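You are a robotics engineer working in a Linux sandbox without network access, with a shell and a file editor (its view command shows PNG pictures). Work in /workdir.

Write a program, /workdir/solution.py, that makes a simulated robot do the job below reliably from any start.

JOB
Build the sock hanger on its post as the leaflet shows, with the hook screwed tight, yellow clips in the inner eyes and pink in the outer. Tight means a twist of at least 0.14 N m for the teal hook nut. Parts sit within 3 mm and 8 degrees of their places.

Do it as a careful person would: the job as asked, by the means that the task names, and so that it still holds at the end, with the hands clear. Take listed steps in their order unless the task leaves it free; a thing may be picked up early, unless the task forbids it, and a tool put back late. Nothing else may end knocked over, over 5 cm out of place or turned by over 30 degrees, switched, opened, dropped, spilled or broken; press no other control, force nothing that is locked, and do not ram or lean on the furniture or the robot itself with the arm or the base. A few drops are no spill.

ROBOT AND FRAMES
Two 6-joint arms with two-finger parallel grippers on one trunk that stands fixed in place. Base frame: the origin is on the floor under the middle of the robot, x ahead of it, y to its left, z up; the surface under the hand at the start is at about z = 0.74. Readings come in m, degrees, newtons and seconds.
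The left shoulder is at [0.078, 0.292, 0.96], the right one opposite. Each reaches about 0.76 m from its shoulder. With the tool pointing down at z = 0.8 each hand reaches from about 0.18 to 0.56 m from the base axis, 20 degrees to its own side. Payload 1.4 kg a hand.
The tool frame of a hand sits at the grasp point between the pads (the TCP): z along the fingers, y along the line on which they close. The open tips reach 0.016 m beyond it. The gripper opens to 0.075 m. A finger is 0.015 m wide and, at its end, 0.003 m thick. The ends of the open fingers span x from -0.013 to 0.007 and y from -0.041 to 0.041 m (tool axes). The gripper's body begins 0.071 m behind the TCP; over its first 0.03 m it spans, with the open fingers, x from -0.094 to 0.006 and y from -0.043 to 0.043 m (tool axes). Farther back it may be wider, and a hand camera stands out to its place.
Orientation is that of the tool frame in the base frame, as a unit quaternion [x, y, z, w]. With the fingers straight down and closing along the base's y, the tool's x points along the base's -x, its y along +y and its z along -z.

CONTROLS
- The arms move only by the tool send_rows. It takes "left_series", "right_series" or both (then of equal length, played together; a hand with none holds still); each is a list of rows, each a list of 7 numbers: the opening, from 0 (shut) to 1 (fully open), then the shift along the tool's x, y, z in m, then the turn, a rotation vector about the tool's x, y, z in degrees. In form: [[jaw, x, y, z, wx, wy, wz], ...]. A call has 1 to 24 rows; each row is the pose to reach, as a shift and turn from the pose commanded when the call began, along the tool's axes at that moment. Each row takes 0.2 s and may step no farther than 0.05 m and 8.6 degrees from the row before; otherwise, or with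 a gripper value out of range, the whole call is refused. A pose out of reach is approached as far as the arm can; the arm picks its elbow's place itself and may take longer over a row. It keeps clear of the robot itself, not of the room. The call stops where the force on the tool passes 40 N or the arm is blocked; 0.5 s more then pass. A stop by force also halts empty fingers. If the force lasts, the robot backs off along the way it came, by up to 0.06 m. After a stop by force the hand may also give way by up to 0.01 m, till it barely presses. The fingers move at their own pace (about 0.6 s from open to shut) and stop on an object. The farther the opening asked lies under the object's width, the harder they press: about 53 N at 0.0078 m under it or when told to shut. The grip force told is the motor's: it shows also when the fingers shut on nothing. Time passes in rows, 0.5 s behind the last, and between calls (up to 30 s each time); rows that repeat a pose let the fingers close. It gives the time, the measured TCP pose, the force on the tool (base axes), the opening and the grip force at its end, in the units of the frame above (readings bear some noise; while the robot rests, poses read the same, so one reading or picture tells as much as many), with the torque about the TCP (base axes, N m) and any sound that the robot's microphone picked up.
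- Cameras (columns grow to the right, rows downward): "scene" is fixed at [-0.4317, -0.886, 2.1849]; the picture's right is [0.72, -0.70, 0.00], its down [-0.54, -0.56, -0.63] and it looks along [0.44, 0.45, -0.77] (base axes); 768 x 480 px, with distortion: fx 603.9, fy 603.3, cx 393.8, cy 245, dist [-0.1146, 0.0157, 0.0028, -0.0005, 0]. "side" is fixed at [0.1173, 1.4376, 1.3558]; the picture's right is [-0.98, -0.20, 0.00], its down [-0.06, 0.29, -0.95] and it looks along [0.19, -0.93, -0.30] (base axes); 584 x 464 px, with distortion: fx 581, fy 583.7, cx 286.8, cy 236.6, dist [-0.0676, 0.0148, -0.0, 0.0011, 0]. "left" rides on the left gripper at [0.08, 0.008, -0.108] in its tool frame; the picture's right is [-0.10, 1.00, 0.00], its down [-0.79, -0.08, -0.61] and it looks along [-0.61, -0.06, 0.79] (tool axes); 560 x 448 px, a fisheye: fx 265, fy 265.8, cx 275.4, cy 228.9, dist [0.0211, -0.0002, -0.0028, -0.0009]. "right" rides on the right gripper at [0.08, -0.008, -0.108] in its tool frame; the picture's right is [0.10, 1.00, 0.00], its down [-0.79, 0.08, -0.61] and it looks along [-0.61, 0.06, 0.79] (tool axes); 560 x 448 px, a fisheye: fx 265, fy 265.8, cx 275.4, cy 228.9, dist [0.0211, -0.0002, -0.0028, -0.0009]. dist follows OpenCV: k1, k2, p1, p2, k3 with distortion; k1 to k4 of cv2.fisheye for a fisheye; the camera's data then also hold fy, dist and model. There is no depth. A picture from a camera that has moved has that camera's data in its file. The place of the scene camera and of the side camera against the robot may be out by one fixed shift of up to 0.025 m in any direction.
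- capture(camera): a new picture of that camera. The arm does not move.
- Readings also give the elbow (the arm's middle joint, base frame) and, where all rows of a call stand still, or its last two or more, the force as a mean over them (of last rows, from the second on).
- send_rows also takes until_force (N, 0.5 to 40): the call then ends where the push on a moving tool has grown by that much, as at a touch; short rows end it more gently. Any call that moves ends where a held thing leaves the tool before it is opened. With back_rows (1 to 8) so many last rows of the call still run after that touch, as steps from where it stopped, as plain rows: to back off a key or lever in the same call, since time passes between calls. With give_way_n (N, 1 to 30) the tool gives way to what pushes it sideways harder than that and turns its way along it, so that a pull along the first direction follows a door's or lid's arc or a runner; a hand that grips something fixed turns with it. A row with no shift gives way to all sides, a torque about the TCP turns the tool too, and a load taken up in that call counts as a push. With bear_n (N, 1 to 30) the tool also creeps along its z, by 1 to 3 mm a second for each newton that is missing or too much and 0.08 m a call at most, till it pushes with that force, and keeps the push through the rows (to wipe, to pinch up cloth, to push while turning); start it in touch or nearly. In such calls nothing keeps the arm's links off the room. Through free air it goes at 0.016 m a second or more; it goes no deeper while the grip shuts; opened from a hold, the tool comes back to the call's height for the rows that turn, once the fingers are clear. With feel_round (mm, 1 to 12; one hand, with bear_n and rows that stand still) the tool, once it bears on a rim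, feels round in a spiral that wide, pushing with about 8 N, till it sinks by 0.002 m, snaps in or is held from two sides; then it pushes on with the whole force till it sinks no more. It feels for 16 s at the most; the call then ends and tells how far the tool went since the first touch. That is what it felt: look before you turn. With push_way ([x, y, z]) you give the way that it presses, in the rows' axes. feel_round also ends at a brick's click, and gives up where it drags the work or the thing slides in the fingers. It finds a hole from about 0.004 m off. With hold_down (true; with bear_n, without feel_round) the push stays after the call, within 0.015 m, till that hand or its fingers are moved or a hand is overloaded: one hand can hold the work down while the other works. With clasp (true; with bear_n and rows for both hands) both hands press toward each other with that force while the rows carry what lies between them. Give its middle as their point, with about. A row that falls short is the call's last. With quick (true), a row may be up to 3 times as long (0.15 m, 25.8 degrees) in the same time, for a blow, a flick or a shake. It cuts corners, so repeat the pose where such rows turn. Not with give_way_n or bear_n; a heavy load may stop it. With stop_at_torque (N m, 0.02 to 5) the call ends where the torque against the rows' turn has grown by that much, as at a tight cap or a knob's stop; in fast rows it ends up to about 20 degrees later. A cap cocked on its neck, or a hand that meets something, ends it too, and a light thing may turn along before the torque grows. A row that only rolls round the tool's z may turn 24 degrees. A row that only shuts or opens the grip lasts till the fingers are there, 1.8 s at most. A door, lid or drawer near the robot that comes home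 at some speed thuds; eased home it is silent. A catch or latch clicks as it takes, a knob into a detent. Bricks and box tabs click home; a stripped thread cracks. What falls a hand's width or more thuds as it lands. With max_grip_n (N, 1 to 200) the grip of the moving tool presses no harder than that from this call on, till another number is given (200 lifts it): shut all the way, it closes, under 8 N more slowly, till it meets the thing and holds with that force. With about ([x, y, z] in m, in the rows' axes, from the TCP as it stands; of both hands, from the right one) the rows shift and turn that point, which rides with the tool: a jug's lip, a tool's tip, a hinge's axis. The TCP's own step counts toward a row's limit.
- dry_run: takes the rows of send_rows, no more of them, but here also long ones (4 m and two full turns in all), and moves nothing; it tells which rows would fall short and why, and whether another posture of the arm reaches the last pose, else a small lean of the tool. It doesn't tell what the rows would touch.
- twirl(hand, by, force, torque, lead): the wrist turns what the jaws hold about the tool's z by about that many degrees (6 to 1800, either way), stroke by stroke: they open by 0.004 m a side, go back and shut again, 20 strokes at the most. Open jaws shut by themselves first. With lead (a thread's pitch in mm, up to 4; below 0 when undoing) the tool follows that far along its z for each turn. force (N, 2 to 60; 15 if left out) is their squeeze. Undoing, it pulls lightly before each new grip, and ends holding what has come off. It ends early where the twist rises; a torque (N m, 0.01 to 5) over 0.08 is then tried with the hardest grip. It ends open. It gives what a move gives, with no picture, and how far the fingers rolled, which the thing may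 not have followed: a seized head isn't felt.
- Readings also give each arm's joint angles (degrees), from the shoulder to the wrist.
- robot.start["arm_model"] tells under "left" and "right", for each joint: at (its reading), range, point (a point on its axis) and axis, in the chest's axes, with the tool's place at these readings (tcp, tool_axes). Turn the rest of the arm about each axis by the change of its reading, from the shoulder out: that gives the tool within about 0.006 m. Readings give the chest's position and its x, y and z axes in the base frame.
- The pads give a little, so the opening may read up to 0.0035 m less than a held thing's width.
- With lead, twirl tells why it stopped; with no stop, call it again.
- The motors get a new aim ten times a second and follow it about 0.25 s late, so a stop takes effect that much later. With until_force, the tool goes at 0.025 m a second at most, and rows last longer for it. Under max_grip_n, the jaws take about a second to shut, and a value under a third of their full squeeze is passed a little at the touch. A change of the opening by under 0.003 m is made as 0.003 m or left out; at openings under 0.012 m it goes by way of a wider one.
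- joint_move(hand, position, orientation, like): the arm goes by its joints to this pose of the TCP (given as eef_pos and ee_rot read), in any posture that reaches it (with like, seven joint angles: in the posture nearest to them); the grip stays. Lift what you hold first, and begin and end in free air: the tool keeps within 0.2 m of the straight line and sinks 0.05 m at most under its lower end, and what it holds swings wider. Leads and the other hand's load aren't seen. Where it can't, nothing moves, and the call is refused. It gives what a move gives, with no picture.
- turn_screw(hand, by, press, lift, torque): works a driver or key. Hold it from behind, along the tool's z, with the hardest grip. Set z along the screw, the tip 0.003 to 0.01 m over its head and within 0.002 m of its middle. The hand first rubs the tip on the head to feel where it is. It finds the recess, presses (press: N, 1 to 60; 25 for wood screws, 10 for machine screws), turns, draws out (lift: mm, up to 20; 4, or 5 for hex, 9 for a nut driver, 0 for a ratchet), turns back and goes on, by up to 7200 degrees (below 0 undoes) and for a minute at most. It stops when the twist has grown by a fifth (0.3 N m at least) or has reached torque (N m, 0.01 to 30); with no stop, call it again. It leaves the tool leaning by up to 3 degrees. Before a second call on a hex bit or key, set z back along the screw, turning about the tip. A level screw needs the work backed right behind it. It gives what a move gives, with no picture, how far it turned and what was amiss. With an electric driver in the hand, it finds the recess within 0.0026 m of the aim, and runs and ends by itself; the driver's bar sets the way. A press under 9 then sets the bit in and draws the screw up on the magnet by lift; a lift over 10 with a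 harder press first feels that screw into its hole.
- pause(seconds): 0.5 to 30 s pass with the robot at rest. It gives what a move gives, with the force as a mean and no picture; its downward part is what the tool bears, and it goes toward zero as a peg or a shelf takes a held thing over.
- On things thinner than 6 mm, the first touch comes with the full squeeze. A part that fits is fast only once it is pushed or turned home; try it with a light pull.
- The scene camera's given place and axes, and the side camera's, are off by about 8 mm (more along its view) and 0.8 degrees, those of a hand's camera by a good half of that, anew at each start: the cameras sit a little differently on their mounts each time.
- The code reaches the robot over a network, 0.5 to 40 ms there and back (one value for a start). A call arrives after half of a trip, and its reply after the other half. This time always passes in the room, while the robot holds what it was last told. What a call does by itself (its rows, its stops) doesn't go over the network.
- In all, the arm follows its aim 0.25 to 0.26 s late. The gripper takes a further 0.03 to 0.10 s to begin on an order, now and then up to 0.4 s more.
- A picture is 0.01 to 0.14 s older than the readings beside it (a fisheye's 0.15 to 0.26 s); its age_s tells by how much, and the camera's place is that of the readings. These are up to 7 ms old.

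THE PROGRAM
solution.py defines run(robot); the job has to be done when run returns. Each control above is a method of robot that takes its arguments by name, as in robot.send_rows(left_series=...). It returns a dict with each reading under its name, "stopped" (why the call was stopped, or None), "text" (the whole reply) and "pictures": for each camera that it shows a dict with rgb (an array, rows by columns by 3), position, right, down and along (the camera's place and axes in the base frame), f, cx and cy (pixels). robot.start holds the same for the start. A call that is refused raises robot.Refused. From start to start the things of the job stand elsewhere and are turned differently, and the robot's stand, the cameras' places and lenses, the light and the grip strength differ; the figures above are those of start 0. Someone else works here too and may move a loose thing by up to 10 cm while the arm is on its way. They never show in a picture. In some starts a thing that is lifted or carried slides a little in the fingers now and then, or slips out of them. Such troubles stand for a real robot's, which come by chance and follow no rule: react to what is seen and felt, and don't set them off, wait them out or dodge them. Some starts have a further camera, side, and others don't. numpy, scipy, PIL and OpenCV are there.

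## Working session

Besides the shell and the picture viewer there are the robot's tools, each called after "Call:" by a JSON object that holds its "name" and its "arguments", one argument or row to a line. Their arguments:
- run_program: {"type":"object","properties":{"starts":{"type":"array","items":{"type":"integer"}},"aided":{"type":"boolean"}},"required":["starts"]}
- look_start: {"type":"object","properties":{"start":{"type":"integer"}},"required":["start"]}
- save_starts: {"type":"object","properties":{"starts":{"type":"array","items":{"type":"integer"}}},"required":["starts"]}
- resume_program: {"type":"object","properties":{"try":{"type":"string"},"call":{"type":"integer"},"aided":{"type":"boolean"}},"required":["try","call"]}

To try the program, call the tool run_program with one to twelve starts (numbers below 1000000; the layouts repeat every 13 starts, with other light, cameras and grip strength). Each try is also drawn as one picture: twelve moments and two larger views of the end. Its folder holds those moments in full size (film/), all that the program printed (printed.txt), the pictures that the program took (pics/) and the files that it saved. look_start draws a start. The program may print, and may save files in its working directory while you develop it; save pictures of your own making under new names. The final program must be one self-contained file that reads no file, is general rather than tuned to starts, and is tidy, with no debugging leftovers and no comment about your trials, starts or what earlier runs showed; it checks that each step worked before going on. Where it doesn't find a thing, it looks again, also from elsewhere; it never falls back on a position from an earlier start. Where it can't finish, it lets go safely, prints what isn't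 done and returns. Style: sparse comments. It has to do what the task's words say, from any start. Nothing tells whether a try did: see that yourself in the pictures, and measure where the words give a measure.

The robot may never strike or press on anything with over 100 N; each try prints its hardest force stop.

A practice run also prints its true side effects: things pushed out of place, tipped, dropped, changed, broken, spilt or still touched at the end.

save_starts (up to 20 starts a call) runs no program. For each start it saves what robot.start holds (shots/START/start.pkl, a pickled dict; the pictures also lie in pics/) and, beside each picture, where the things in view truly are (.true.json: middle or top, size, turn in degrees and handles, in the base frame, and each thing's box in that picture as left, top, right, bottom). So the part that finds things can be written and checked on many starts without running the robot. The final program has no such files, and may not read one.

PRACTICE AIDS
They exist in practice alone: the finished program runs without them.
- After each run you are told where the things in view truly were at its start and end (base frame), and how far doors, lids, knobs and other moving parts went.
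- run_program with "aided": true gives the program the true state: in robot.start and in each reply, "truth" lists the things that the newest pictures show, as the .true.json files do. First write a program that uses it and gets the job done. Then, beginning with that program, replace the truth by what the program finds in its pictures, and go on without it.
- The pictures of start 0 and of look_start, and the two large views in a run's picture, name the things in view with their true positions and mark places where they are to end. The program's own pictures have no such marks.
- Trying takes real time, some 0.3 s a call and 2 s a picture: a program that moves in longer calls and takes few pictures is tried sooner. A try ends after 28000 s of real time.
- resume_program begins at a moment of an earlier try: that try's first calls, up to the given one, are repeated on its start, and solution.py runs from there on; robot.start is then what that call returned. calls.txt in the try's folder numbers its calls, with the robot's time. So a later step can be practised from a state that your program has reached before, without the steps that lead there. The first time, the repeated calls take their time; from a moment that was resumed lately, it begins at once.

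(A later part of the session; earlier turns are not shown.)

```bash
cd /workdir; cat src/g_plan.py
```

```text
from f_world import *


# ---------------------------------------------------------------- planning

BACK = placed(0, 0, -30)


def surface(shape, count, keep=lambda points: points[:, 0] < 9):
    cloud = np.random.default_rng(0).uniform(shape.low, shape.high, (150000, 3))
    cloud = np.concatenate([shape.edges[:, 0], cloud[abs(shape.distance(cloud) + 0.4 * MM) < 0.4 * MM][:4000]])
    return thinned(cloud[keep(cloud)], count)


def hand_points():
    """Rows of a point on the hand, the side of the finger that it rides on, and the room that it needs."""
    camera = Shape([box(BLACK, (-20, 20), (-28, 28), (-36, 4), placed(80, 0, -108) @ spin(EY, -37 * DEG)),
                    box(BLACK, (10, 80), (-25, 25), (-150, -112))])
    body = Shape([box(BLACK, (-94, 7), (-43, 43), (-110, -71)), box(BLACK, (-90, 7), (-22, 22), (-71, -55)),
                  box(BLACK, (-84, 0), (-42, 42), (-270, -110))])
    groups = [(surface(camera, 70), 0, 7), (surface(body, 200, lambda p: p[:, 2] > -0.112), 0, 2),
              (surface(body, 50, lambda p: p[:, 2] < -0.112), 0, 10)]
    for side, finger in FINGERS.items():
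        groups += [(surface(finger, 60, lambda p: p[:, 2] > -0.01), side, 0),
                   (surface(finger, 100, lambda p: p[:, 2] < -0.01), side, 1)]
    return np.array([[*point, side, room * MM] for points, side, room in groups for point in points])


HAND = hand_points()
TIPS = HAND[HAND[:, 2] > 11 * MM]
HAND_CORNERS = HAND[np.unique((HAND[:, :3] @ Rotation.random(300, 0).as_matrix()[:, 0].T).argmax(0))]


def hand_cloud(width, points=HAND):
    return points[:, :3] + np.asarray(width)[..., None, None] / 2 * points[:, 3:4] * EY


class Grasps:
    """Ways to hold a kind of part: the tool's pose in the part's frame, the width there, and a cost."""

    DEPTHS = [(0, 2, 0.0), (1, 7, 0.2), (2, 10, 0.7), (3, 12.5, 1.5)]
    SPARES = [(14, 0), (7, 1)]

    def __init__(self, kind, pinches):
        rows = []
        for pinch, width, cost, swings in pinches:
            pinch = pinch @ spin(EY, math.pi - np.radians(swings))
            for x, z, shallow in self.DEPTHS[:3 if width > 20 and kind is not DISC else 4]:
                rows += [(pose, width * MM, (width + spare) * MM, cost + shallow + tight) for pose in pinch @ placed(-x, 0, -z)
                         for spare, tight in self.SPARES[:2 if kind in CLIPS else 1]]
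        poses, widths, openings, costs = map(np.array, zip(*rows))
        fits = np.ones(len(poses), bool)
        for back, width, least in ((0, widths, -1.6), (0, openings, 1.5), (15, openings, 1.5), (30, openings, 1.5)):
            points = apply(poses @ placed(0, 0, -back), hand_cloud(width))
            fits &= kind.shape.distance(points.reshape(-1, 3)).reshape(len(poses), -1).min(1) > least * MM
        self.poses, self.widths, self.openings, self.costs = poses[fits], widths[fits], openings[fits], costs[fits]


ABOVE, AROUND, SIDES = np.arange(-60, 61, 10), np.arange(-180, 180, 10), np.r_[-140:-39:20, 40:141:20]
PINCHES = {
    ARM: [(placed(x, 0, 5, turn), 14, cost, ABOVE) for turn in (0, math.pi) for x, cost in ((22, 0.2), (28, 0), (80, 1), (86, 1))],
    DISC: [(placed(0, 0, z), 57, cost, ABOVE) for z, cost in ((4, 0), (6, 1))],
    NUT: [(placed(0, 0, 9) @ turn, 27.6, 0.5, AROUND) for turn in turns(24)]
    + [(placed(0, 0, RING_HEIGHT + RING - 4) @ turn, 7, 0, ABOVE) for turn in turns(2)]
    + [(placed(0, 0, RING_HEIGHT, math.pi / 2) @ turn, 46.8, 2, AROUND) for turn in turns(2)]
    + [(placed(0, 0, RING_HEIGHT, math.pi / 2) @ spin(EX, angle * DEG) @ placed(0, RING, 0) @ turn, 8, 3, SIDES)
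       for angle in range(-30, 181, 30) for turn in turns(2)],
    **{kind: [(placed(0, 0, z, math.pi / 2), width, cost, AROUND) for z, width, cost in ((7, 21.2, 0), (-27, 11, 2), (-47, 10, 3))]
       for kind in CLIPS}}
GRASPS = {kind: Grasps(kind, pinches) for kind, pinches in PINCHES.items()}
LAST_RESORTS = {
    ARM: [(placed(x, 0, 5) @ spin(EX, turn), width, 1) for x in (0, 10, 40, 70, 98)
          for turn, width in ((0, 14), (math.pi / 2, 10), (math.pi, 14), (-math.pi / 2, 10))]
    + [(placed(x, 0, 5) @ turn, 26, 2) for x in (INNER_EYE, OUTER_EYE) for turn in turns(2)],
    DISC: [(placed(18, 0, 4) @ spin(EX, turn), 8, 2) for turn in (math.pi / 2, -math.pi / 2)],
    NUT: [],
    **{kind: [(placed(0, 0, z), 13.5 + z / 12, 1) for z in range(-56, -15, 4)]
       + [(placed(0, 0, z), width, 0.5) for z, width in ((-6, 16.4), (3, 21.2), (10, 21.2))] for kind in CLIPS}}


class Station:
    """A place for a part: its poses that come to the same, the way out, and the heights at which it has to go in."""

    def __init__(self, kind, pose, slide=np.zeros(3), cost=0.0, any_turn=False, entries=(), host=None):
        self.offset, self.cost, self.entries, self.host = pose, cost, entries, host
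        pose = self.pose
        upright = abs(pose[2, 2]) > 0.6
        if kind.round and not upright:
            level = frame(pose[:3, 3], along(pose[:3, 2], np.cross(EZ, pose[:3, 2])))
            self.poses = level @ kind.symmetries[[0, 1, 11, 12, 13, 23]]
        else:
            self.poses = pose @ (turns(24) if any_turn else kind.symmetries)
        self.slide = slide
        self.rise = slide + (72 if kind in CLIPS and upright else 28) * MM * EZ

    @property
    def pose(self):
        return self.host.face_up @ self.offset if self.host else self.offset


def stance_cost(arm, tools):
    """Low for a hand that points down with its joints well inside their limits."""
    joints = arm.calibration.rough_joints(tools)
    room, stretch = slack(joints) / DEG, np.maximum(50 - joints[..., 2] / DEG, 0)
    return np.where(room > 2, (np.maximum(14 - room, 0) / 10) ** 2 + (stretch / 18) ** 2 + 2 * (1 + tools[..., 2, 2]), np.inf)


def room_cost(room):
    return np.where(room > 0.6 * MM, 1.5 * (np.maximum(6 - room / MM, 0) / 5) ** 2, np.inf)


def spurned_cost(arm, tools, spurned):
    """Steers away from grasps that have failed."""
    return sum(3 * ((abs(tools - tool)[:, :3, :3].max((1, 2)) < 0.3) & (np.linalg.norm((tools - tool)[:, :3, 3], axis=1) < 15 * MM))
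               for other, tool in spurned if other is arm)


Step = namedtuple("Step", "arm tool hold width opening way_out target cost")


class Planner:
    STEP_COST = 5

    def __init__(self, world, arms):
        self.world, self.arms, self.spurned = world, arms, []

    def room(self, tools, width, without=None, far=8 * MM, points=HAND):
        distances = self.world.distance(apply(tools, hand_cloud(width, points)), without, far + 10 * MM)
        return np.minimum((distances - points[:, 4]).min(-1), far)

    def part_room(self, part, poses, far=15 * MM):
        return self.world.distance(apply(poses, part.kind.skin), part, far).min(-1)

    def exits(self, part):
        """Straight up if that is free; otherwise slides out from under what covers the part."""
        kind = part.kind
        straight = Station(kind, part.pose)
        least = min(self.part_room(part, part.pose), 0) - 0.7 * MM

        def free(station):
            way = np.concatenate([np.linspace(0 * EZ, station.slide, 8), np.linspace(station.slide, station.slide + 84 * MM * EZ, 13)])
            room = self.part_room(part, shifted(part.pose, way))
            return room.min() > least and room[-10:].min() > 3 * MM

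        if apart(kind, np.concatenate([kind.stows, PLACES[kind]]), part.pose).min() < 8 * MM or free(straight):
            return [straight]
        found = []
        for way in turns(16)[:, :3, 0]:
            slides = (Station(kind, part.pose, (length * way + 2 * EZ) * MM, length / 40) for length in range(15, 110, 15))
            found += itertools.islice(filter(free, slides), 1)
        return found or [straight]

    def vacant(self, part, poses):
        rivals = CLIPS if part.kind in CLIPS else [part.kind]
        others = np.array([p.centre for p in self.world.parts if p is not part and p.kind in rivals] + [np.zeros(3)])
        return [i for i, pose in enumerate(poses) if np.linalg.norm(others - apply(pose, part.kind.centre), axis=1).min() > 22 * MM]

    def stows(self, part):
        """Free places in the racks, on the rails and on the pegs; those near a part that lies loose cost more."""
        kind = part.kind
        entries = {ARM: (), DISC: (8,), NUT: (11,)}.get(kind, ENTRIES[kind])
        lying = np.array([p.centre for p in self.world.parts if p is not part and p.centre[2] < 0.775] + [np.zeros(3)])
        poses = kind.stows[self.vacant(part, kind.stows)]
        crowding = np.exp(-(np.linalg.norm(poses[:, None, :3, 3] - lying, axis=-1) / 0.09) ** 2).sum(1) * (kind in CLIPS)
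        return [Station(kind, pose, cost=4 * cost, any_turn=kind is NUT, entries=entries) for pose, cost in zip(poses, crowding)
                if kind is not ARM or self.part_room(part, shifted(pose, 4 * MM * EZ)) > 3 * MM]

    def rests(self, part):
        """Free spots on the mat."""
        kind = part.kind
        lying = kind.rests[:1] if kind.round else kind.rests
        lying = (turns(1 if kind is DISC else 12)[:, None] @ lying).reshape(-1, 4, 4)
        lying = shifted(lying, -apply(lying, kind.centre[None])[:, 0] * [1, 1, 0])
        poses = np.concatenate([placed(x, y, MAT_TOP) @ lying for x in range(-125, 90, 50) for y in range(-140, 380, 65)])
        skin = apply(poses, kind.skin[:70])
        on_mat = on_board(skin, -5 * MM).all(1)
        poses, skin = poses[on_mat], skin[on_mat]
        skin[..., 2] = np.maximum(skin[..., 2], (MAT_TOP + 9) * MM)
        free = np.ones(len(poses), bool)
        for lift in np.arange(0, 76, 15) * MM:
            free &= self.world.distance(skin + lift * EZ, part, 10 * MM).min(1) > 8 * MM
        return [Station(kind, pose, cost=0.5) for pose in poses[free]]

    def visit_room(self, part, tools, widths, openings, slides, rises):
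        """Room round the open hand as it comes in, and round the shut one on the part's way out."""
        stages = [(tools @ placed(0, 0, -back), openings) for back in (0, 15, 30)]
        stages += [(shifted(tools, slides + (rises - slides) * share), widths) for share in np.arange(7) / 6]
        stages += [(shifted(tools, slides * share), widths) for share in np.arange(5) / 5 if np.any(slides)]
        room = np.full(len(tools), np.inf)
        for poses, width in stages:
            left = room > -2 * MM
            room[left] = np.minimum(room[left], self.room(poses[left], (width + 0 * left)[left], part))
        return room

    def visit_cost(self, arm, tools, rises):
        return (stance_cost(arm, tools) + stance_cost(arm, shifted(tools, rises))
                + stance_cost(arm, tools @ BACK)) / 3

    def first_step(self, part, goals):
        """The first move of the cheapest chain of grasps that brings a part to one of the goals, or None."""
        exits = self.exits(part)
        step = self.cheapest(part, exits, goals, [])
        if step is None or step.cost > 2.4 * self.STEP_COST:
            stops = [s for s in self.stows(part) + self.rests(part) if apart(part.kind, s.pose, part.pose) > 10 * MM]
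            step = self.cheapest(part, exits, goals, stops) or step
        return step

    def cheapest(self, part, exits, goals, stops):
        """Shortest path over visits (a station, a hand and a grasp); only promising ones are checked for room."""
        grasps, stations = GRASPS[part.kind], exits + goals + stops
        count = len(grasps.poses)
        visits = []
        for s, station in enumerate(stations):
            rows = (station.poses[:, None, 2:3] @ grasps.poses)[:, :, 0]
            heights = np.einsum("vgi,gpi->vgp", rows[..., :3], hand_cloud(grasps.openings, HAND_CORNERS))
            floor = (MAT_TOP if station.pose[2, 3] > 0.757 or s >= len(exits) else TABLE_TOP) * MM
            room = (heights - HAND_CORNERS[:, 4]).min(-1) + rows[..., 3] - floor
            v, g = np.nonzero((room > 0.6 * MM) & (rows[..., 2] < 0.1))
            tools, room = station.poses[v] @ grasps.poses[g], room[v, g]
            if station.pose[2, 2] > 0.6:
                room[tools[:, 2, 3] < station.pose[2, 3]] = 0
            if station.entries or s < len(exits):
                for width in (grasps.widths[g], grasps.openings[g]):
                    left = room > 0.6 * MM
                    room[left] = np.minimum(room[left], self.room(tools[left], width[left], part, 6 * MM, TIPS))
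            visits.append([column[room > 0.6 * MM] for column in (np.full(len(g), s), g, tools, room)])
        place, grasp, tools, room = map(np.concatenate, zip(*visits))
        slides, rises, extra = (np.array([getattr(s, name) for s in stations])[place] for name in ("slide", "rise", "cost"))
        base = np.array([self.visit_cost(arm, tools, rises) + extra + spurned_cost(arm, tools, self.spurned) for arm in self.arms])
        hand, visit = np.nonzero(np.isfinite(base))
        base, grip, at = base[hand, visit], hand * count + grasp[visit], place[visit]
        grip_cost = np.tile(grasps.costs, 2) + self.STEP_COST
        checked = np.zeros(len(room), bool)

        def least(index, values, size):
            result = np.full(size, np.inf)
            np.minimum.at(result, index, values)
            return result

        def spread_from(first, last, cost):
            resting_cost = np.full(len(stations), np.inf)
            for _ in range(3):
                resting_cost[first:last] = 0
                holding_cost = least(grip, resting_cost[at] + cost, 2 * count)
                resting_cost = least(at, (holding_cost + grip_cost)[grip] + cost, len(stations))
            resting_cost[first:last] = 0
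            return resting_cost, holding_cost

        def through(cost):
            come, come_held = spread_from(0, len(exits), cost)
            go, go_held = spread_from(len(exits), len(exits) + len(goals), cost)
            cost = cost + grip_cost[grip]
            return cost + come[at] + go_held[grip], cost + come_held[grip] + go[at], go

        for _ in range(60):
            cost = base + room_cost(room[visit])
            total = np.minimum(*through(cost)[:2])
            known = np.where(checked[visit], cost, np.inf)
            picks, _, go = through(known)
            picks = np.where(at < len(exits), picks, np.inf)
            if picks.min(initial=np.inf) <= total.min(initial=np.inf) + 0.3:
                break
            total[checked[visit]] = np.inf
            batch = np.argsort(total)[:120]
            batch = np.unique(visit[batch[np.isfinite(total[batch])]])
            room[batch] = self.visit_room(part, tools[batch], grasps.widths[grasp[batch]], grasps.openings[grasp[batch]],
                                          slides[batch], rises[batch])
            checked[batch] = True
        if not np.isfinite(picks).any():
            return None
        pick = picks.argmin()
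        put = np.where((grip == grip[pick]) & (at >= len(exits)), known + go[at], np.inf).argmin()
        g, source = grasp[visit[pick]], stations[at[pick]]
        way_out = [np.r_[shift, 0, 0, 0] for shift in (source.slide, source.rise) if shift.any()]
        return Step(self.arms[hand[pick]], tools[visit[pick]], inv(grasps.poses[g]), grasps.widths[g], grasps.openings[g],
                    way_out, stations[at[put]], picks[pick])

    def odd_pinches(self, part, count=200000):
        """Random pinches from above, more or less askew: hands, tool poses, holds once the part has swivelled, widths, costs."""
        kind, rng = part.kind, self.world.rng
        columns = list(zip(*PINCHES[kind] + LAST_RESORTS[kind]))
        choice = rng.integers(len(columns[0]), size=count)
        pinches, widths, costs = (np.array(column)[choice] for column in columns)
        angles = rng.uniform(0, 2 * math.pi, (2, count))
        pads = part.pose @ spin(EZ, angles[0] * kind.round) @ pinches @ spin(EY, angles[1])
        keep = (pads[:, 2, 2] < -0.25) & (abs(pads[:, 2, 1]) < 0.55)
        pads, widths, costs = pads[keep], widths[keep] * MM, costs[keep]
        skews = rng.uniform(-1, 1, len(pads)) * rng.choice([15, 40, 65], len(pads)) * DEG
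        swivels = frame(pads[:, :3, 3]) @ spin(EZ, skews) @ frame(-pads[:, :3, 3])
        floor = np.where(on_board(pads[:, :3, 3], 10 * MM), MAT_TOP, TABLE_TOP) * MM
        tips = swivels @ pads
        tips[:, 2, 3] = np.maximum(tips[:, 2, 3], floor + 4.5 * MM)
        tips = tips @ placed(-1.5, 0, -16)
        heights = apply(tips, hand_cloud(widths / np.cos(skews) + 10 * MM, HAND_CORNERS))[..., 2] - HAND_CORNERS[:, 4]
        depths = np.minimum((heights.min(1) - floor - 0.3 * MM) / -tips[:, 2, 2], 12 * MM)
        tools = tips @ frame(np.outer(depths, EZ))
        costs = costs + (skews / (15 * DEG)) ** 2 + (pads[:, 2, 1] / 0.3) ** 2 + (np.maximum(7 - depths / MM, 0) / 3) ** 2
        costs = np.array([costs + stance_cost(arm, tools) + spurned_cost(arm, tools, self.spurned) for arm in self.arms])
        order = np.argsort(costs.min(0))
        order = order[(np.isfinite(costs).any(0) & (depths > 1.5 * MM))[order]]
        return [column[order] for column in (costs.argmin(0), tools, inv(tools) @ swivels @ part.pose, widths, costs.min(0))]

    def odd_steps(self, part):
        """Steps that only bring a part out into the open, for where no proper grasp fits."""
        hands, tools, holds, widths, costs = self.odd_pinches(part)
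        for batch in np.array_split(np.arange(len(tools)), 1 + len(tools) // 1000):
            x, y, z = np.moveaxis(apply(inv(tools[batch]) @ part.pose, part.kind.shape.edges[::2, 0]) / MM, -1, 0)
            between = (z < 18) & (x < 9) & (x > np.interp(-z, -FINGER[:, 0], FINGER[:, 1]) - 2)
            low, high = np.where(between, y, 0).min(1) * MM, np.where(between, y, 0).max(1) * MM
            tools[batch] = tools[batch] @ frame(np.outer((low + high) / 2, EY))
            play = self.world.rng.uniform(4, 14, len(batch)) * MM
            openings = high - low + play
            room = np.where(openings < OPENING, play / 2, 0)
            for back, points in ((3, HAND[::7]), (3, HAND), (12, HAND), (21, HAND), (30, HAND)):
                left = room > 0.8 * MM
                room[left] = np.minimum(room[left], self.room(tools[batch[left]] @ placed(0, 0, -back), openings[left], part, points=points))
            totals = costs[batch] + 2 * room_cost(room)
            for k in np.argsort(totals)[:min(5, np.isfinite(totals).sum())]:
                i, arm = batch[k], self.arms[hands[batch[k]]]
                way_out, cost = self.way_out(arm, part, tools[i], holds[i], widths[i])
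                if np.isfinite(cost + stance_cost(arm, tools[i] @ BACK)):
                    yield Step(arm, tools[i], holds[i], widths[i], openings[k], way_out, None, totals[k] + cost)

    def odd_step(self, part):
        steps = itertools.chain.from_iterable(self.odd_steps(part) for _ in range(10))
        return min(itertools.islice(steps, 8), key=lambda step: step.cost, default=None)

    def way_out(self, arm, part, tool, hold, width, count=150):
        """Steps of the tool that lift a part a little, draw it aside and raise it; and their cost."""
        rng = self.world.rng
        lift = np.outer(rng.uniform(4, 25, count) * MM, np.r_[EZ, 0, 0, 0])
        aside = np.c_[rng.normal(0, 45 * MM, (count, 2)), np.zeros(count), rng.normal(0, 12 * DEG, (count, 3)) * (rng.random((count, 1)) < 0.6)]
        aside *= rng.random((count, 1))
        corners = np.stack([lift, lift + aside, lift + aside + np.r_[70 * MM * EZ, 0, 0, 0]], axis=1)
        shares = np.array([np.interp(np.r_[0:2.01:0.2], range(3), row) for row in np.eye(3)]).T
        tools = nudged(tool, (shares @ corners).reshape(-1, 6)).reshape(count, -1, 4, 4)
        cost = stance_cost(arm, tools).mean(1) + np.linalg.norm(aside * [25, 25, 0, 3, 3, 2], axis=1)
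        start = min(self.part_room(part, tool @ hold), 0)
        left = np.nonzero(np.isfinite(cost))[0]
        rooms = np.full((2, count), np.inf)
        for k in (8, 10, 6, 7, 9, 5, 3, 1, 4, 2, 0):
            rooms[0, left] = np.minimum(rooms[0, left], self.part_room(part, tools[left, k] @ hold) - (start - 2 * MM) * (k < 6))
            left = left[rooms[0, left] > 0.6 * MM]
            rooms[1, left] = np.minimum(rooms[1, left], self.room(tools[left, k], width, part))
            left = left[rooms[1, left] > 0.6 * MM]
        cost += room_cost(rooms).sum(0) - start / (2 * MM)
        return list(corners[cost.argmin()]), cost.min()

    def landing(self, arm, count=20000):
        """A tool pose that lays the held part on a free spot of the mat, as flat as the hold allows; or None."""
        part, rng = arm.held, self.world.rng
        tools = tool_pose(rng.uniform([-0.14, -0.17, 0], [0.1, 0.38, 0], (count, 3)), rng.uniform(-2.4, 2.4, count),
                          rng.uniform(-0.6, 1.3, count), rng.normal(0, 0.25, count))
        skin = apply(tools @ arm.hold, part.kind.skin[:80])
        hand = apply(tools, hand_cloud(arm.opening, HAND_CORNERS))[..., 2] - HAND_CORNERS[:, 4]
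        rise = (MAT_TOP + 1.5) * MM - np.minimum(skin[..., 2].min(1), hand.min(1))
        tools[:, 2, 3] += rise
        poses = tools @ arm.hold
        centres = apply(poses, part.kind.centre[None])[:, 0]
        outward = unit((centres - arm.calibration.shoulder[:3, 3]) * [1, 1, 0])
        cost = self.visit_cost(arm, tools, 40 * MM * EZ) + centres[:, 2] / (2 * MM) + (poses[:, :3, 2] * outward).sum(1)
        cost += np.linalg.norm(centres - part.centre, axis=1) / 0.15
        cost[~on_board(skin, -10 * MM).all(1)] = np.inf
        best = np.argsort(cost)[:min(400, np.isfinite(cost).sum())]
        flat = skin[best, :30] * [1, 1, 0]
        near = [self.world.distance(flat + (MAT_TOP + height) * MM * EZ, part, height * MM).min(1) / MM for height in (10, 45)]
        cost = cost[best] + np.where(near[0] > 8, (45 - near[1]) / 8, np.inf)
        best, cost = best[np.argsort(cost)[:40]], np.sort(cost)[:40]
        cost += room_cost(self.visit_room(part, tools[best], arm.width, arm.opening, np.zeros(3), 40 * MM * EZ))
        return tools[best[cost.argmin()]] if np.isfinite(cost).any() else None

    def best_pose(self, arm, station):
        """Of a station's poses, the one that suits the way the part is held; None if none does."""
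        part = arm.held
        poses = station.pose @ turns(72) if part.kind.round else station.poses
        tools = poses @ inv(arm.hold)
        cost = self.visit_cost(arm, tools, station.rise)
        best = np.argsort(cost)[:min(40, np.isfinite(cost).sum())]
        if not len(best):
            return None
        tools = shifted(tools[best], 2 * MM * EZ)
        cost = cost[best] + room_cost(self.visit_room(part, tools, arm.width, arm.opening, station.slide, station.rise) + MM)
        return poses[best[cost.argmin()]] if np.isfinite(cost.min()) else None

    def path_room(self, arm, joints):
        tools = arm.calibration.tool(arm.q, arm.way) @ inv(forward(arm.hand, arm.q + arm.calibration.state[6:12]))
        tools = tools @ forward(arm.hand, joints + arm.calibration.state[6:12])
        room = self.room(tools, arm.width, arm.held, 14 * MM)
        return np.minimum(room, self.part_room(arm.held, tools @ arm.hold)) if arm.held else room

    def route(self, arm, goal):
        """Corners of a path among the joints that keeps the hand and its load clear, or None."""
        rng, ends = self.world.rng, np.array([arm.q, goal])
        rooms, spots = self.path_room(arm, ends), forward(arm.hand, ends)[:, :3, 3]

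        def moved(q, shift):
            return np.clip(inverse(arm.hand, shifted(forward(arm.hand, q), np.asarray(shift) * MM)), *(LIMITS + [DEG, -DEG]).T)

        def clear(corners):
            joints = np.concatenate([np.linspace(a, b, 2 + int(np.linalg.norm((b - a) * [0.5, 0.5, 0.4, 0.25, 0.2, 0.1]) / (8 * MM)))
                                     for a, b in zip(corners, corners[1:])])
            gone = np.linalg.norm(forward(arm.hand, joints)[:, None, :3, 3] - spots, axis=-1)
            need = np.minimum((rooms - 1.5 * MM + gone * margin / 60).min(1), margin * MM)
            return all((self.path_room(arm, joints[i::3]) > need[i::3]).all() for i in range(min(3, len(joints))))

        def climbs(q):
            ways = [[q, moved(q, height * EZ)] for height in (25, 50, 80, 120)]
            for aside in rng.normal([0, 0, 10], [35, 35, 10], (tries, 3)):
                ways.append([q, moved(q, aside), moved(q, aside + rng.normal([-10, 0, 100], 25))])
            return [[q]] + list(itertools.islice(filter(clear, ways), 7))

        for margin, tries in ((12, 0), (12, 40), (5, 100)):
            if clear(ends):
                return [goal]
            paths = [first + last[::-1] for first, last in itertools.product(climbs(arm.q), climbs(goal))]
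            for path in sorted(paths, key=lambda path: np.linalg.norm(np.diff(path, axis=0), axis=1).sum()):
                if clear(path):
                    return path[1:]
        return None

    def lowered(self, arm):
        """The tool's pose straight below, where the hand or its load is about to touch."""
        tools = shifted(arm.tool, np.outer(np.arange(0, -200, -2) * MM, EZ))
        room = np.minimum(self.room(tools, arm.opening, arm.held), self.part_room(arm.held, tools @ arm.hold))
        return tools[np.argmax(room < min(room[0] - 0.5 * MM, MM))]

    def viewpoint(self, arms, points, before, lowest, reach=0.22):
        """An arm and its joints for a clear view of the points, from another side than the views before."""
        rng, middle, count = self.world.rng, points.mean(0), 1500
        options = []
        for arm in arms:
            tools = tool_pose(np.zeros(3), rng.uniform(-2, 2, count), rng.uniform(-0.4, 0.9, count), rng.normal(0, 0.3, count))
            cameras = tools @ arm.mount
            sight = cameras[:, :3, :3] @ unit(np.array([0, -0.3, 1]))
            distance = reach * rng.uniform(0.85, 1.7, count)
            eyes = middle - sight * distance[:, None]
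            tools[:, :3, 3] = eyes - cameras[:, :3, 3]
            cost = stance_cost(arm, tools) + 3 * distance / reach + 8 * np.maximum(sight[:, 2] + 0.7, 0)
            cost[tools[:, 2, 3] < lowest] = np.inf
            for view in before:
                cost += 6 * np.exp((sight @ unit(middle - view.pose[:3, 3]) - 1) / 0.08)
            best = np.argsort(cost)[:min(50, np.isfinite(cost).sum())]
            scene = Scene(self.world.items())
            for i in best[self.room(tools[best], OPENING, far=25 * MM) > 20 * MM] if len(best) else ():
                seen = scene.cast(eyes[i], unit(points - eyes[i]))[0] > np.linalg.norm(points - eyes[i], axis=1) - 3 * MM
                options.append((cost[i] - 5 * seen.mean(), arm, tools[i]))
        _, arm, tool = min(options, key=lambda option: option[0], default=(0, None, None))
        return arm, arm and arm.calibration.joints(tool, arm.way)
```

```bash
cd /workdir; cat src/h_job.py src/i_skills.py
```

```text
from g_plan import *
from dbg import *  # dbg


# ---------------------------------------------------------------- seeing and moving

PARKED = {"left": np.radians([50, 5, 88, 78, 0, 0]), "right": np.radians([-50, 5, 88, 78, 0, 0])}
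SURVEY = np.array([(-40, -330, 770), (-40, -200, 770), (-70, 260, 760), (50, 350, 760)]) * MM
SEARCH = np.array([(x, y, 760) for y in (370, 190, 0, -190, -370) for x in (-120, 90)]) * MM
BOARD_SLIDES = ((0.1, 0.02), (6, 1.5))
AROUND_SPOT = np.array([(x, y, 0) for x in (-50, -15, 15, 50) for y in (-40, 0, 40)]) * MM


class Mishap(Exception):
    pass


class Worker:
    """Finds the board and the parts, and moves the hands among them."""

    def __init__(self, robot):
        self.robot, self.world = robot, World()
        self.arms = [Arm(robot, hand) for hand in HANDS]
        self.planner = Planner(self.world, self.arms)

    def park(self, arm):
        if abs(arm.q - PARKED[arm.hand]).max() > 4 * DEG:
            self.travel(arm, PARKED[arm.hand])

    def travel(self, arm, joints):
        corners = self.planner.route(arm, joints)
        if corners is None:
            raise Mishap("no clear way for the hand")
        for corner in corners:
            if not arm.sweep(corner, 0.7 if arm.held else 1.0):
                raise Mishap(f"the hand was stopped: {arm.reply['stopped']}")

    def go(self, arm, joints):
        self.park(self.arms[arm is self.arms[0]])
        self.travel(arm, joints)

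    def look(self, arm, view=None, start=None):
        """A picture whose camera is placed against the board; it also corrects the arm's calibration."""
        view, calibration = view or arm.picture(), arm.calibration
        view.mount, prior = arm.mount, arm.tool @ arm.mount
        H = calibration.slopes(arm.q, arm.way, prior[:3, 3])
        fits = []
        for slide in BOARD_SLIDES:
            view.pose = prior
            arm.carry_along()
            cover = H @ (calibration.cover + calibration.board_shift(*slide)) @ H.T
            span = np.clip(800 * math.sqrt(np.trace(cover[:3, :3]) / 0.2 ** 2 + np.trace(cover[3:, 3:])), 9, 30)
            fits.append(self.world.place_camera(view, prior, cover, arm.held, start=start, spans=(round(span), 6, 3)[start is not None:]))
            log("look", arm.hand[0], "%.2f" % fits[-1].share, fits[-1].count, "span %d" % span, gap(fits[-1].pose @ inv(arm.mount), arm.tool) / U)  # dbg
            if fits[0].share > 0.65 or fits[0].total < 100:
                break
        slid = int(fits[-1].share > max(fits[0].share + 0.15, 0.65))
        fit = fits[slid]
        view.placed = fit.share > 0.5 and fit.count > 20
        if view.placed:
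            for other in self.arms:
                other.calibration.cover += other.calibration.board_shift(*BOARD_SLIDES[slid])
            calibration.correct(H, gap(fit.pose, prior), fit.cover)
        view.pose = arm.tool @ arm.mount
        arm.carry_along()
        view.balance(arm.view)
        arm.view = view
        self.world.note_table(view)
        keep(view, self.world)  # dbg
        return view

    def wake(self):
        """Calibrates each hand's camera on its fingers and finds the board with it."""
        for arm in self.arms:
            tool = forward(arm.hand, arm.q)
            if tool[2, 3] < 0.97:
                arm.sweep(inverse(arm.hand, shifted(tool, [-0.02, 0, 0.99 - tool[2, 3]])))
        self.arms[0].sweep(PARKED["left"])
        board, cover = frame([0.48, -0.2, 0]), spread((70, 90, 8), (1, 1, 5))
        for arm, sides in zip(self.arms[::-1], ((-0.3, -0.18, -0.4), (0.08, 0.2, 0.03))):
            for y in sides:
                arm.sweep(inverse(arm.hand, tool_pose([0.36, y, 0.97], 0, 5 * DEG)))
                views = []
                for width in (12 * MM, 40 * MM, OPENING):
                    arm.set_jaw(width)
                    views.append(arm.picture())
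                arm.mount = find_mount(views).pose
                arm.calibration = Calibration(arm.hand, board)
                arm.calibration.cover[:6, :6] = cover
                if self.find_board(arm, views[-1]):
                    break
            else:
                raise Mishap("the work board was not found")
            board, cover = inv(arm.calibration.base()), spread((30, 30, 8), (1, 1, 5))
            arm.sweep(PARKED[arm.hand])

    def find_board(self, arm, view):
        view.mount, view.pose = arm.mount, arm.tool @ arm.mount
        H = arm.calibration.slopes(arm.q, arm.way, view.pose[:3, 3])
        rough, fits = rough_camera(view, H @ arm.calibration.cover @ H.T, self.world.rng), []
        for shift in sorted(range(-280, 281, 35), key=abs):
            fits.append(self.world.place_camera(view, shifted(rough, shift * MM * EY), spread(12, 2.5)))
            if fits[-1].share > 0.76:
                break
        best = max(fits, key=lambda fit: fit.share * (fit.count > 150))
        log("board", [round(f.share, 2) for f in fits], best.count)  # dbg
        return best.share > 0.66 and self.look(arm, view, best.pose).placed

    def inspect(self, points, count, lowest=0.865):
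        """Pictures of some points from different sides."""
        views, arms = [], self.arms
        for _ in range(count + 3):
            arm, joints = self.planner.viewpoint(arms, points, views, lowest)
            with contextlib.suppress(Mishap):
                if arm and len(views) < count:
                    arms = [arm]
                    self.go(arm, joints)
                    arm.set_jaw(OPENING)
                    views.append(self.look(arm))
            if len(views) == count:
                break
        return views

    def discover(self, views):
        for kind in KINDS:
            while views and self.world.missing(kind):
                fit = self.world.search(kind, views)
                if fit is None:
                    break
                self.world.parts.append(Part(kind, fit.pose, fit.cover))
                log("FOUND", kind.name, show(fit.pose), "%.2f" % fit.share, fit.count)  # dbg

    def survey(self, near=None):
        """Looks over the board, first round a given point, until every part is found."""
        rounds = [SURVEY] + [[spot] for spot in SEARCH]
        if near is not None:
            rounds.insert(0, [np.r_[near[:2], min(near[2], 0.8)]])
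        views = []
        for spots in rounds:
            new = [view for spot in spots for view in self.inspect(spot + AROUND_SPOT, 2 if len(spots) > 1 else 3)]
            if not any(view.placed for view in new):
                self.wake()
            views += [view for view in new if view.placed]
            self.discover(views[-max(len(new), 6):])
            if not any(map(self.world.missing, KINDS)):
                return
from h_job import *


# ---------------------------------------------------------------- taking and putting

def unspun(kind, pose, like):
    """The pose of a round part, turned about its own axis to be like another."""
    return frame(pose[:3, 3], along(pose[:3, 2], like[:3, 0])) if kind.round else pose


class Handler(Worker):
    """Takes parts and puts them down, watching each step."""

    def confirm(self, part, views, prior, cover, spans=(12, 6, 3), least=0.55):
        """Fits a part near a pose; None if the pictures show that it isn't there."""
        kind = part.kind
        fit = self.world.fit(kind, views, prior, cover, part, spans=spans)
        fit.pose = unspun(kind, fit.pose, prior)
        absence = self.world.absence(kind, views, fit.pose, part)
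        log("confirm", kind.name, "%.2f" % fit.share, fit.count, "abs %.2f" % absence, gap(fit.pose, prior) / U)  # dbg
        plain = fit.share > 0.75 and fit.count > 30
        return fit if absence < (0.4 if plain else 0.15) and (fit.share > least or fit.total < 16) else None

    def refit(self, part, views, shift=0.8, turn=0.8):
        fit = self.confirm(part, views, part.pose, part.cover + doubt(part.kind, part.pose, shift, turn))
        if fit is None:
            raise Mishap(f"the {part.kind.name} is not where it was")
        part.pose, part.cover = fit.pose, fit.cover

    def watch_hold(self, arm):
        """Looks at the board and at the part in the fingers, which may have slid since it was gripped."""
        part, view = arm.held, self.look(arm)
        if not arm.gripping:
            raise Mishap(f"the {part.kind.name} slipped out")
        pose = arm.tool @ arm.first_hold
        to_board = lever(pose[:3, 3] - arm.tool[:3, 3]) @ np.kron(np.eye(2), arm.tool[:3, :3])
        fits = []
        for shift, turn, span in (((1.2, 0.4, 1.2), (1.2, 2.2, 1.2), 10), ((5, 0.6, 5), (4, 12, 4), 30)):
            cover = to_board @ spread(shift, turn) @ to_board.T + doubt(part.kind, pose, 0, 0)
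            fits.append(self.confirm(part, [view], pose, cover, (span, 6, 3), 0.35))
            if fits[-1] and fits[-1].share > 0.78:
                break
        fit = max(fits, key=lambda fit: fit.share + 0.13 * (fit is fits[0]) if fit else -1)
        if fit is None:
            raise Mishap(f"the {part.kind.name} is askew in the fingers")
        part.pose, arm.hold = fit.pose, inv(arm.tool) @ fit.pose
        if fit is not fits[0]:
            log("SLID", gap(arm.hold, arm.first_hold) / U)  # dbg
            arm.first_hold = arm.hold
        truth(part)  # dbg
        return view

    def reach(self, arm, tool, **options):
        if not arm.glide(tool, **options):
            raise Mishap("the hand was held up")

    def take(self, part, step):
        arm, grasp = step.arm, inv(part.pose) @ step.tool
        self.park(self.arms[arm is self.arms[0]])
        arm.set_jaw(step.opening)
        self.travel(arm, arm.calibration.joints(step.tool @ BACK, arm.way))
        for back in (16, 0):
            self.refit(part, [self.look(arm)])
            self.reach(arm, part.pose @ grasp @ placed(0, 0, -back))
        miss = apply(inv(part.pose @ grasp), arm.tool[:3, 3])
        arm.opening = step.opening
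        arm.set_jaw(0)
        log("grip", "%.1f of %.1f" % (arm.width / MM, step.width / MM), "miss", miss / MM)  # dbg
        if not max(3 * MM, step.width - 6 * MM) < arm.width < step.width + 4 * MM:
            raise Mishap(f"the {part.kind.name} was not caught")
        arm.held, arm.grip = part, arm.width
        arm.hold = arm.first_hold = frame(miss * [-1, 0, -1]) @ step.hold
        start = arm.tool
        for move in step.way_out:
            self.reach(arm, nudged(start, move), free=move is step.way_out[-1])
        self.watch_hold(arm)

    def line_up(self, arm, station, place, height, aside):
        """Brings the held part to a height over its place, until it is seen to be there; False if it slid or met the rim."""
        part, hold = arm.held, arm.hold
        tip = -height * MM * EZ * (part.kind in CLIPS)
        offset = (height + 2.5) * MM * EZ + aside * (height > 30)
        for tries in (2, 1, 0):
            arrived = arm.glide(shifted(station.pose @ place, offset) @ inv(arm.hold))
            view = self.watch_hold(arm)
            if station.host:
                self.refit(station.host, [view], 0.3, 0.2)
            miss = apply(part.pose - station.pose @ place, tip) - offset
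            log("line", height, miss / MM, gap(part.pose, station.pose @ place)[3:5] / DEG)  # dbg
            if not arrived or miss[2] > 6 * MM or apart(part.kind, hold, arm.hold) > 6 * MM:
                return False
            if np.linalg.norm(miss[:2]) < {60: 2, 46: 6}.get(height, 0.9) * MM or not tries:
                return True
            self.reach(arm, shifted(station.pose @ place, offset + 9.5 * MM * EZ) @ inv(arm.hold))

    def put(self, arm, station):
        """Lowers the held part into a station; a clip that meets the rim is tried a little nearer and farther."""
        part = arm.held
        play = (2.5 if station.entries and part.kind not in CLIPS else 7) * MM
        for aside in np.array([0, 0, 4, -4, 0]) * MM:
            pose, hold = self.planner.best_pose(arm, station), arm.hold
            if pose is None:
                break
            place = inv(station.pose) @ pose
            self.travel(arm, arm.calibration.joints(shifted(pose, station.rise) @ inv(hold), arm.way))
            view = self.watch_hold(arm)
            if apart(part.kind, hold, arm.hold) > 6 * MM:
                continue
            sight = unit((pose - view.pose)[:3, 3] * [1, 1, 0])
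            if all(self.line_up(arm, station, place, height, aside * sight) for height in station.entries):
                pose = station.pose @ place
                if not station.entries:
                    self.reach(arm, shifted(pose, 9 * MM * EZ) @ inv(arm.hold))
                arm.glide(shifted(pose, -1.5 * MM * EZ) @ inv(arm.hold), pace=5 * MM, free=False)
                self.watch_hold(arm)
                log("seat", gap(part.pose, pose) / U, arm.reading("contact_force"))  # dbg
                if part.pose[2, 3] - pose[2, 3] < play:
                    return self.let_go(arm, pose)
            self.reach(arm, shifted(arm.tool, (pose[2, 3] + station.rise[2] - part.pose[2, 3]) * EZ))
        raise Mishap(f"the {part.kind.name} did not go in")

    def set_down(self, arm):
        """Lays the held part on the mat, however it is held."""
        tool = self.planner.landing(arm)
        if tool is None:
            raise Mishap(f"there is no room to put the {arm.held.kind.name} down")
        self.travel(arm, arm.calibration.joints(shifted(tool, 40 * MM * EZ), arm.way))
        self.look(arm)
        arm.glide(tool, pace=5 * MM, free=False)
        self.let_go(arm, arm.tool @ arm.hold)

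    def let_go(self, arm, pose):
        part, arm.held = arm.held, None
        arm.set_jaw(arm.opening)
        part.pose, part.cover = pose, doubt(part.kind, pose, (0.8, 0.8, 2.5), 1.5)
        self.reach(arm, arm.tool @ BACK)
        self.refit(part, [self.look(arm)])
        truth(part)  # dbg

    def put_away(self, arm):
        """Hangs a held clip in a rack if the hold allows it; otherwise lays the part on the mat."""
        part = arm.held
        stows = sorted(self.planner.stows(part), key=lambda stow: stow.cost) if part.kind in CLIPS else []
        stow = next((stow for stow in stows if self.planner.best_pose(arm, stow) is not None), None)
        if stow:
            with contextlib.suppress(Mishap):
                self.put(arm, stow)
        if arm.held and arm.gripping:
            self.set_down(arm)

    def free_hands(self):
        """After a mishap: puts down what is still held, opens the fingers and draws back."""
        for arm in self.arms:
            if arm.held and arm.gripping:
                with contextlib.suppress(Mishap):
                    self.put_away(arm)
            if arm.held and arm.gripping:
                arm.glide(self.planner.lowered(arm), pace=5 * MM, free=False)
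            arm.held = None
            if arm.jaw == 0:
                arm.set_jaw(arm.opening)
            if self.planner.room(arm.tool, arm.width, far=20 * MM) < 15 * MM:
                arm.glide(arm.tool @ BACK)
```

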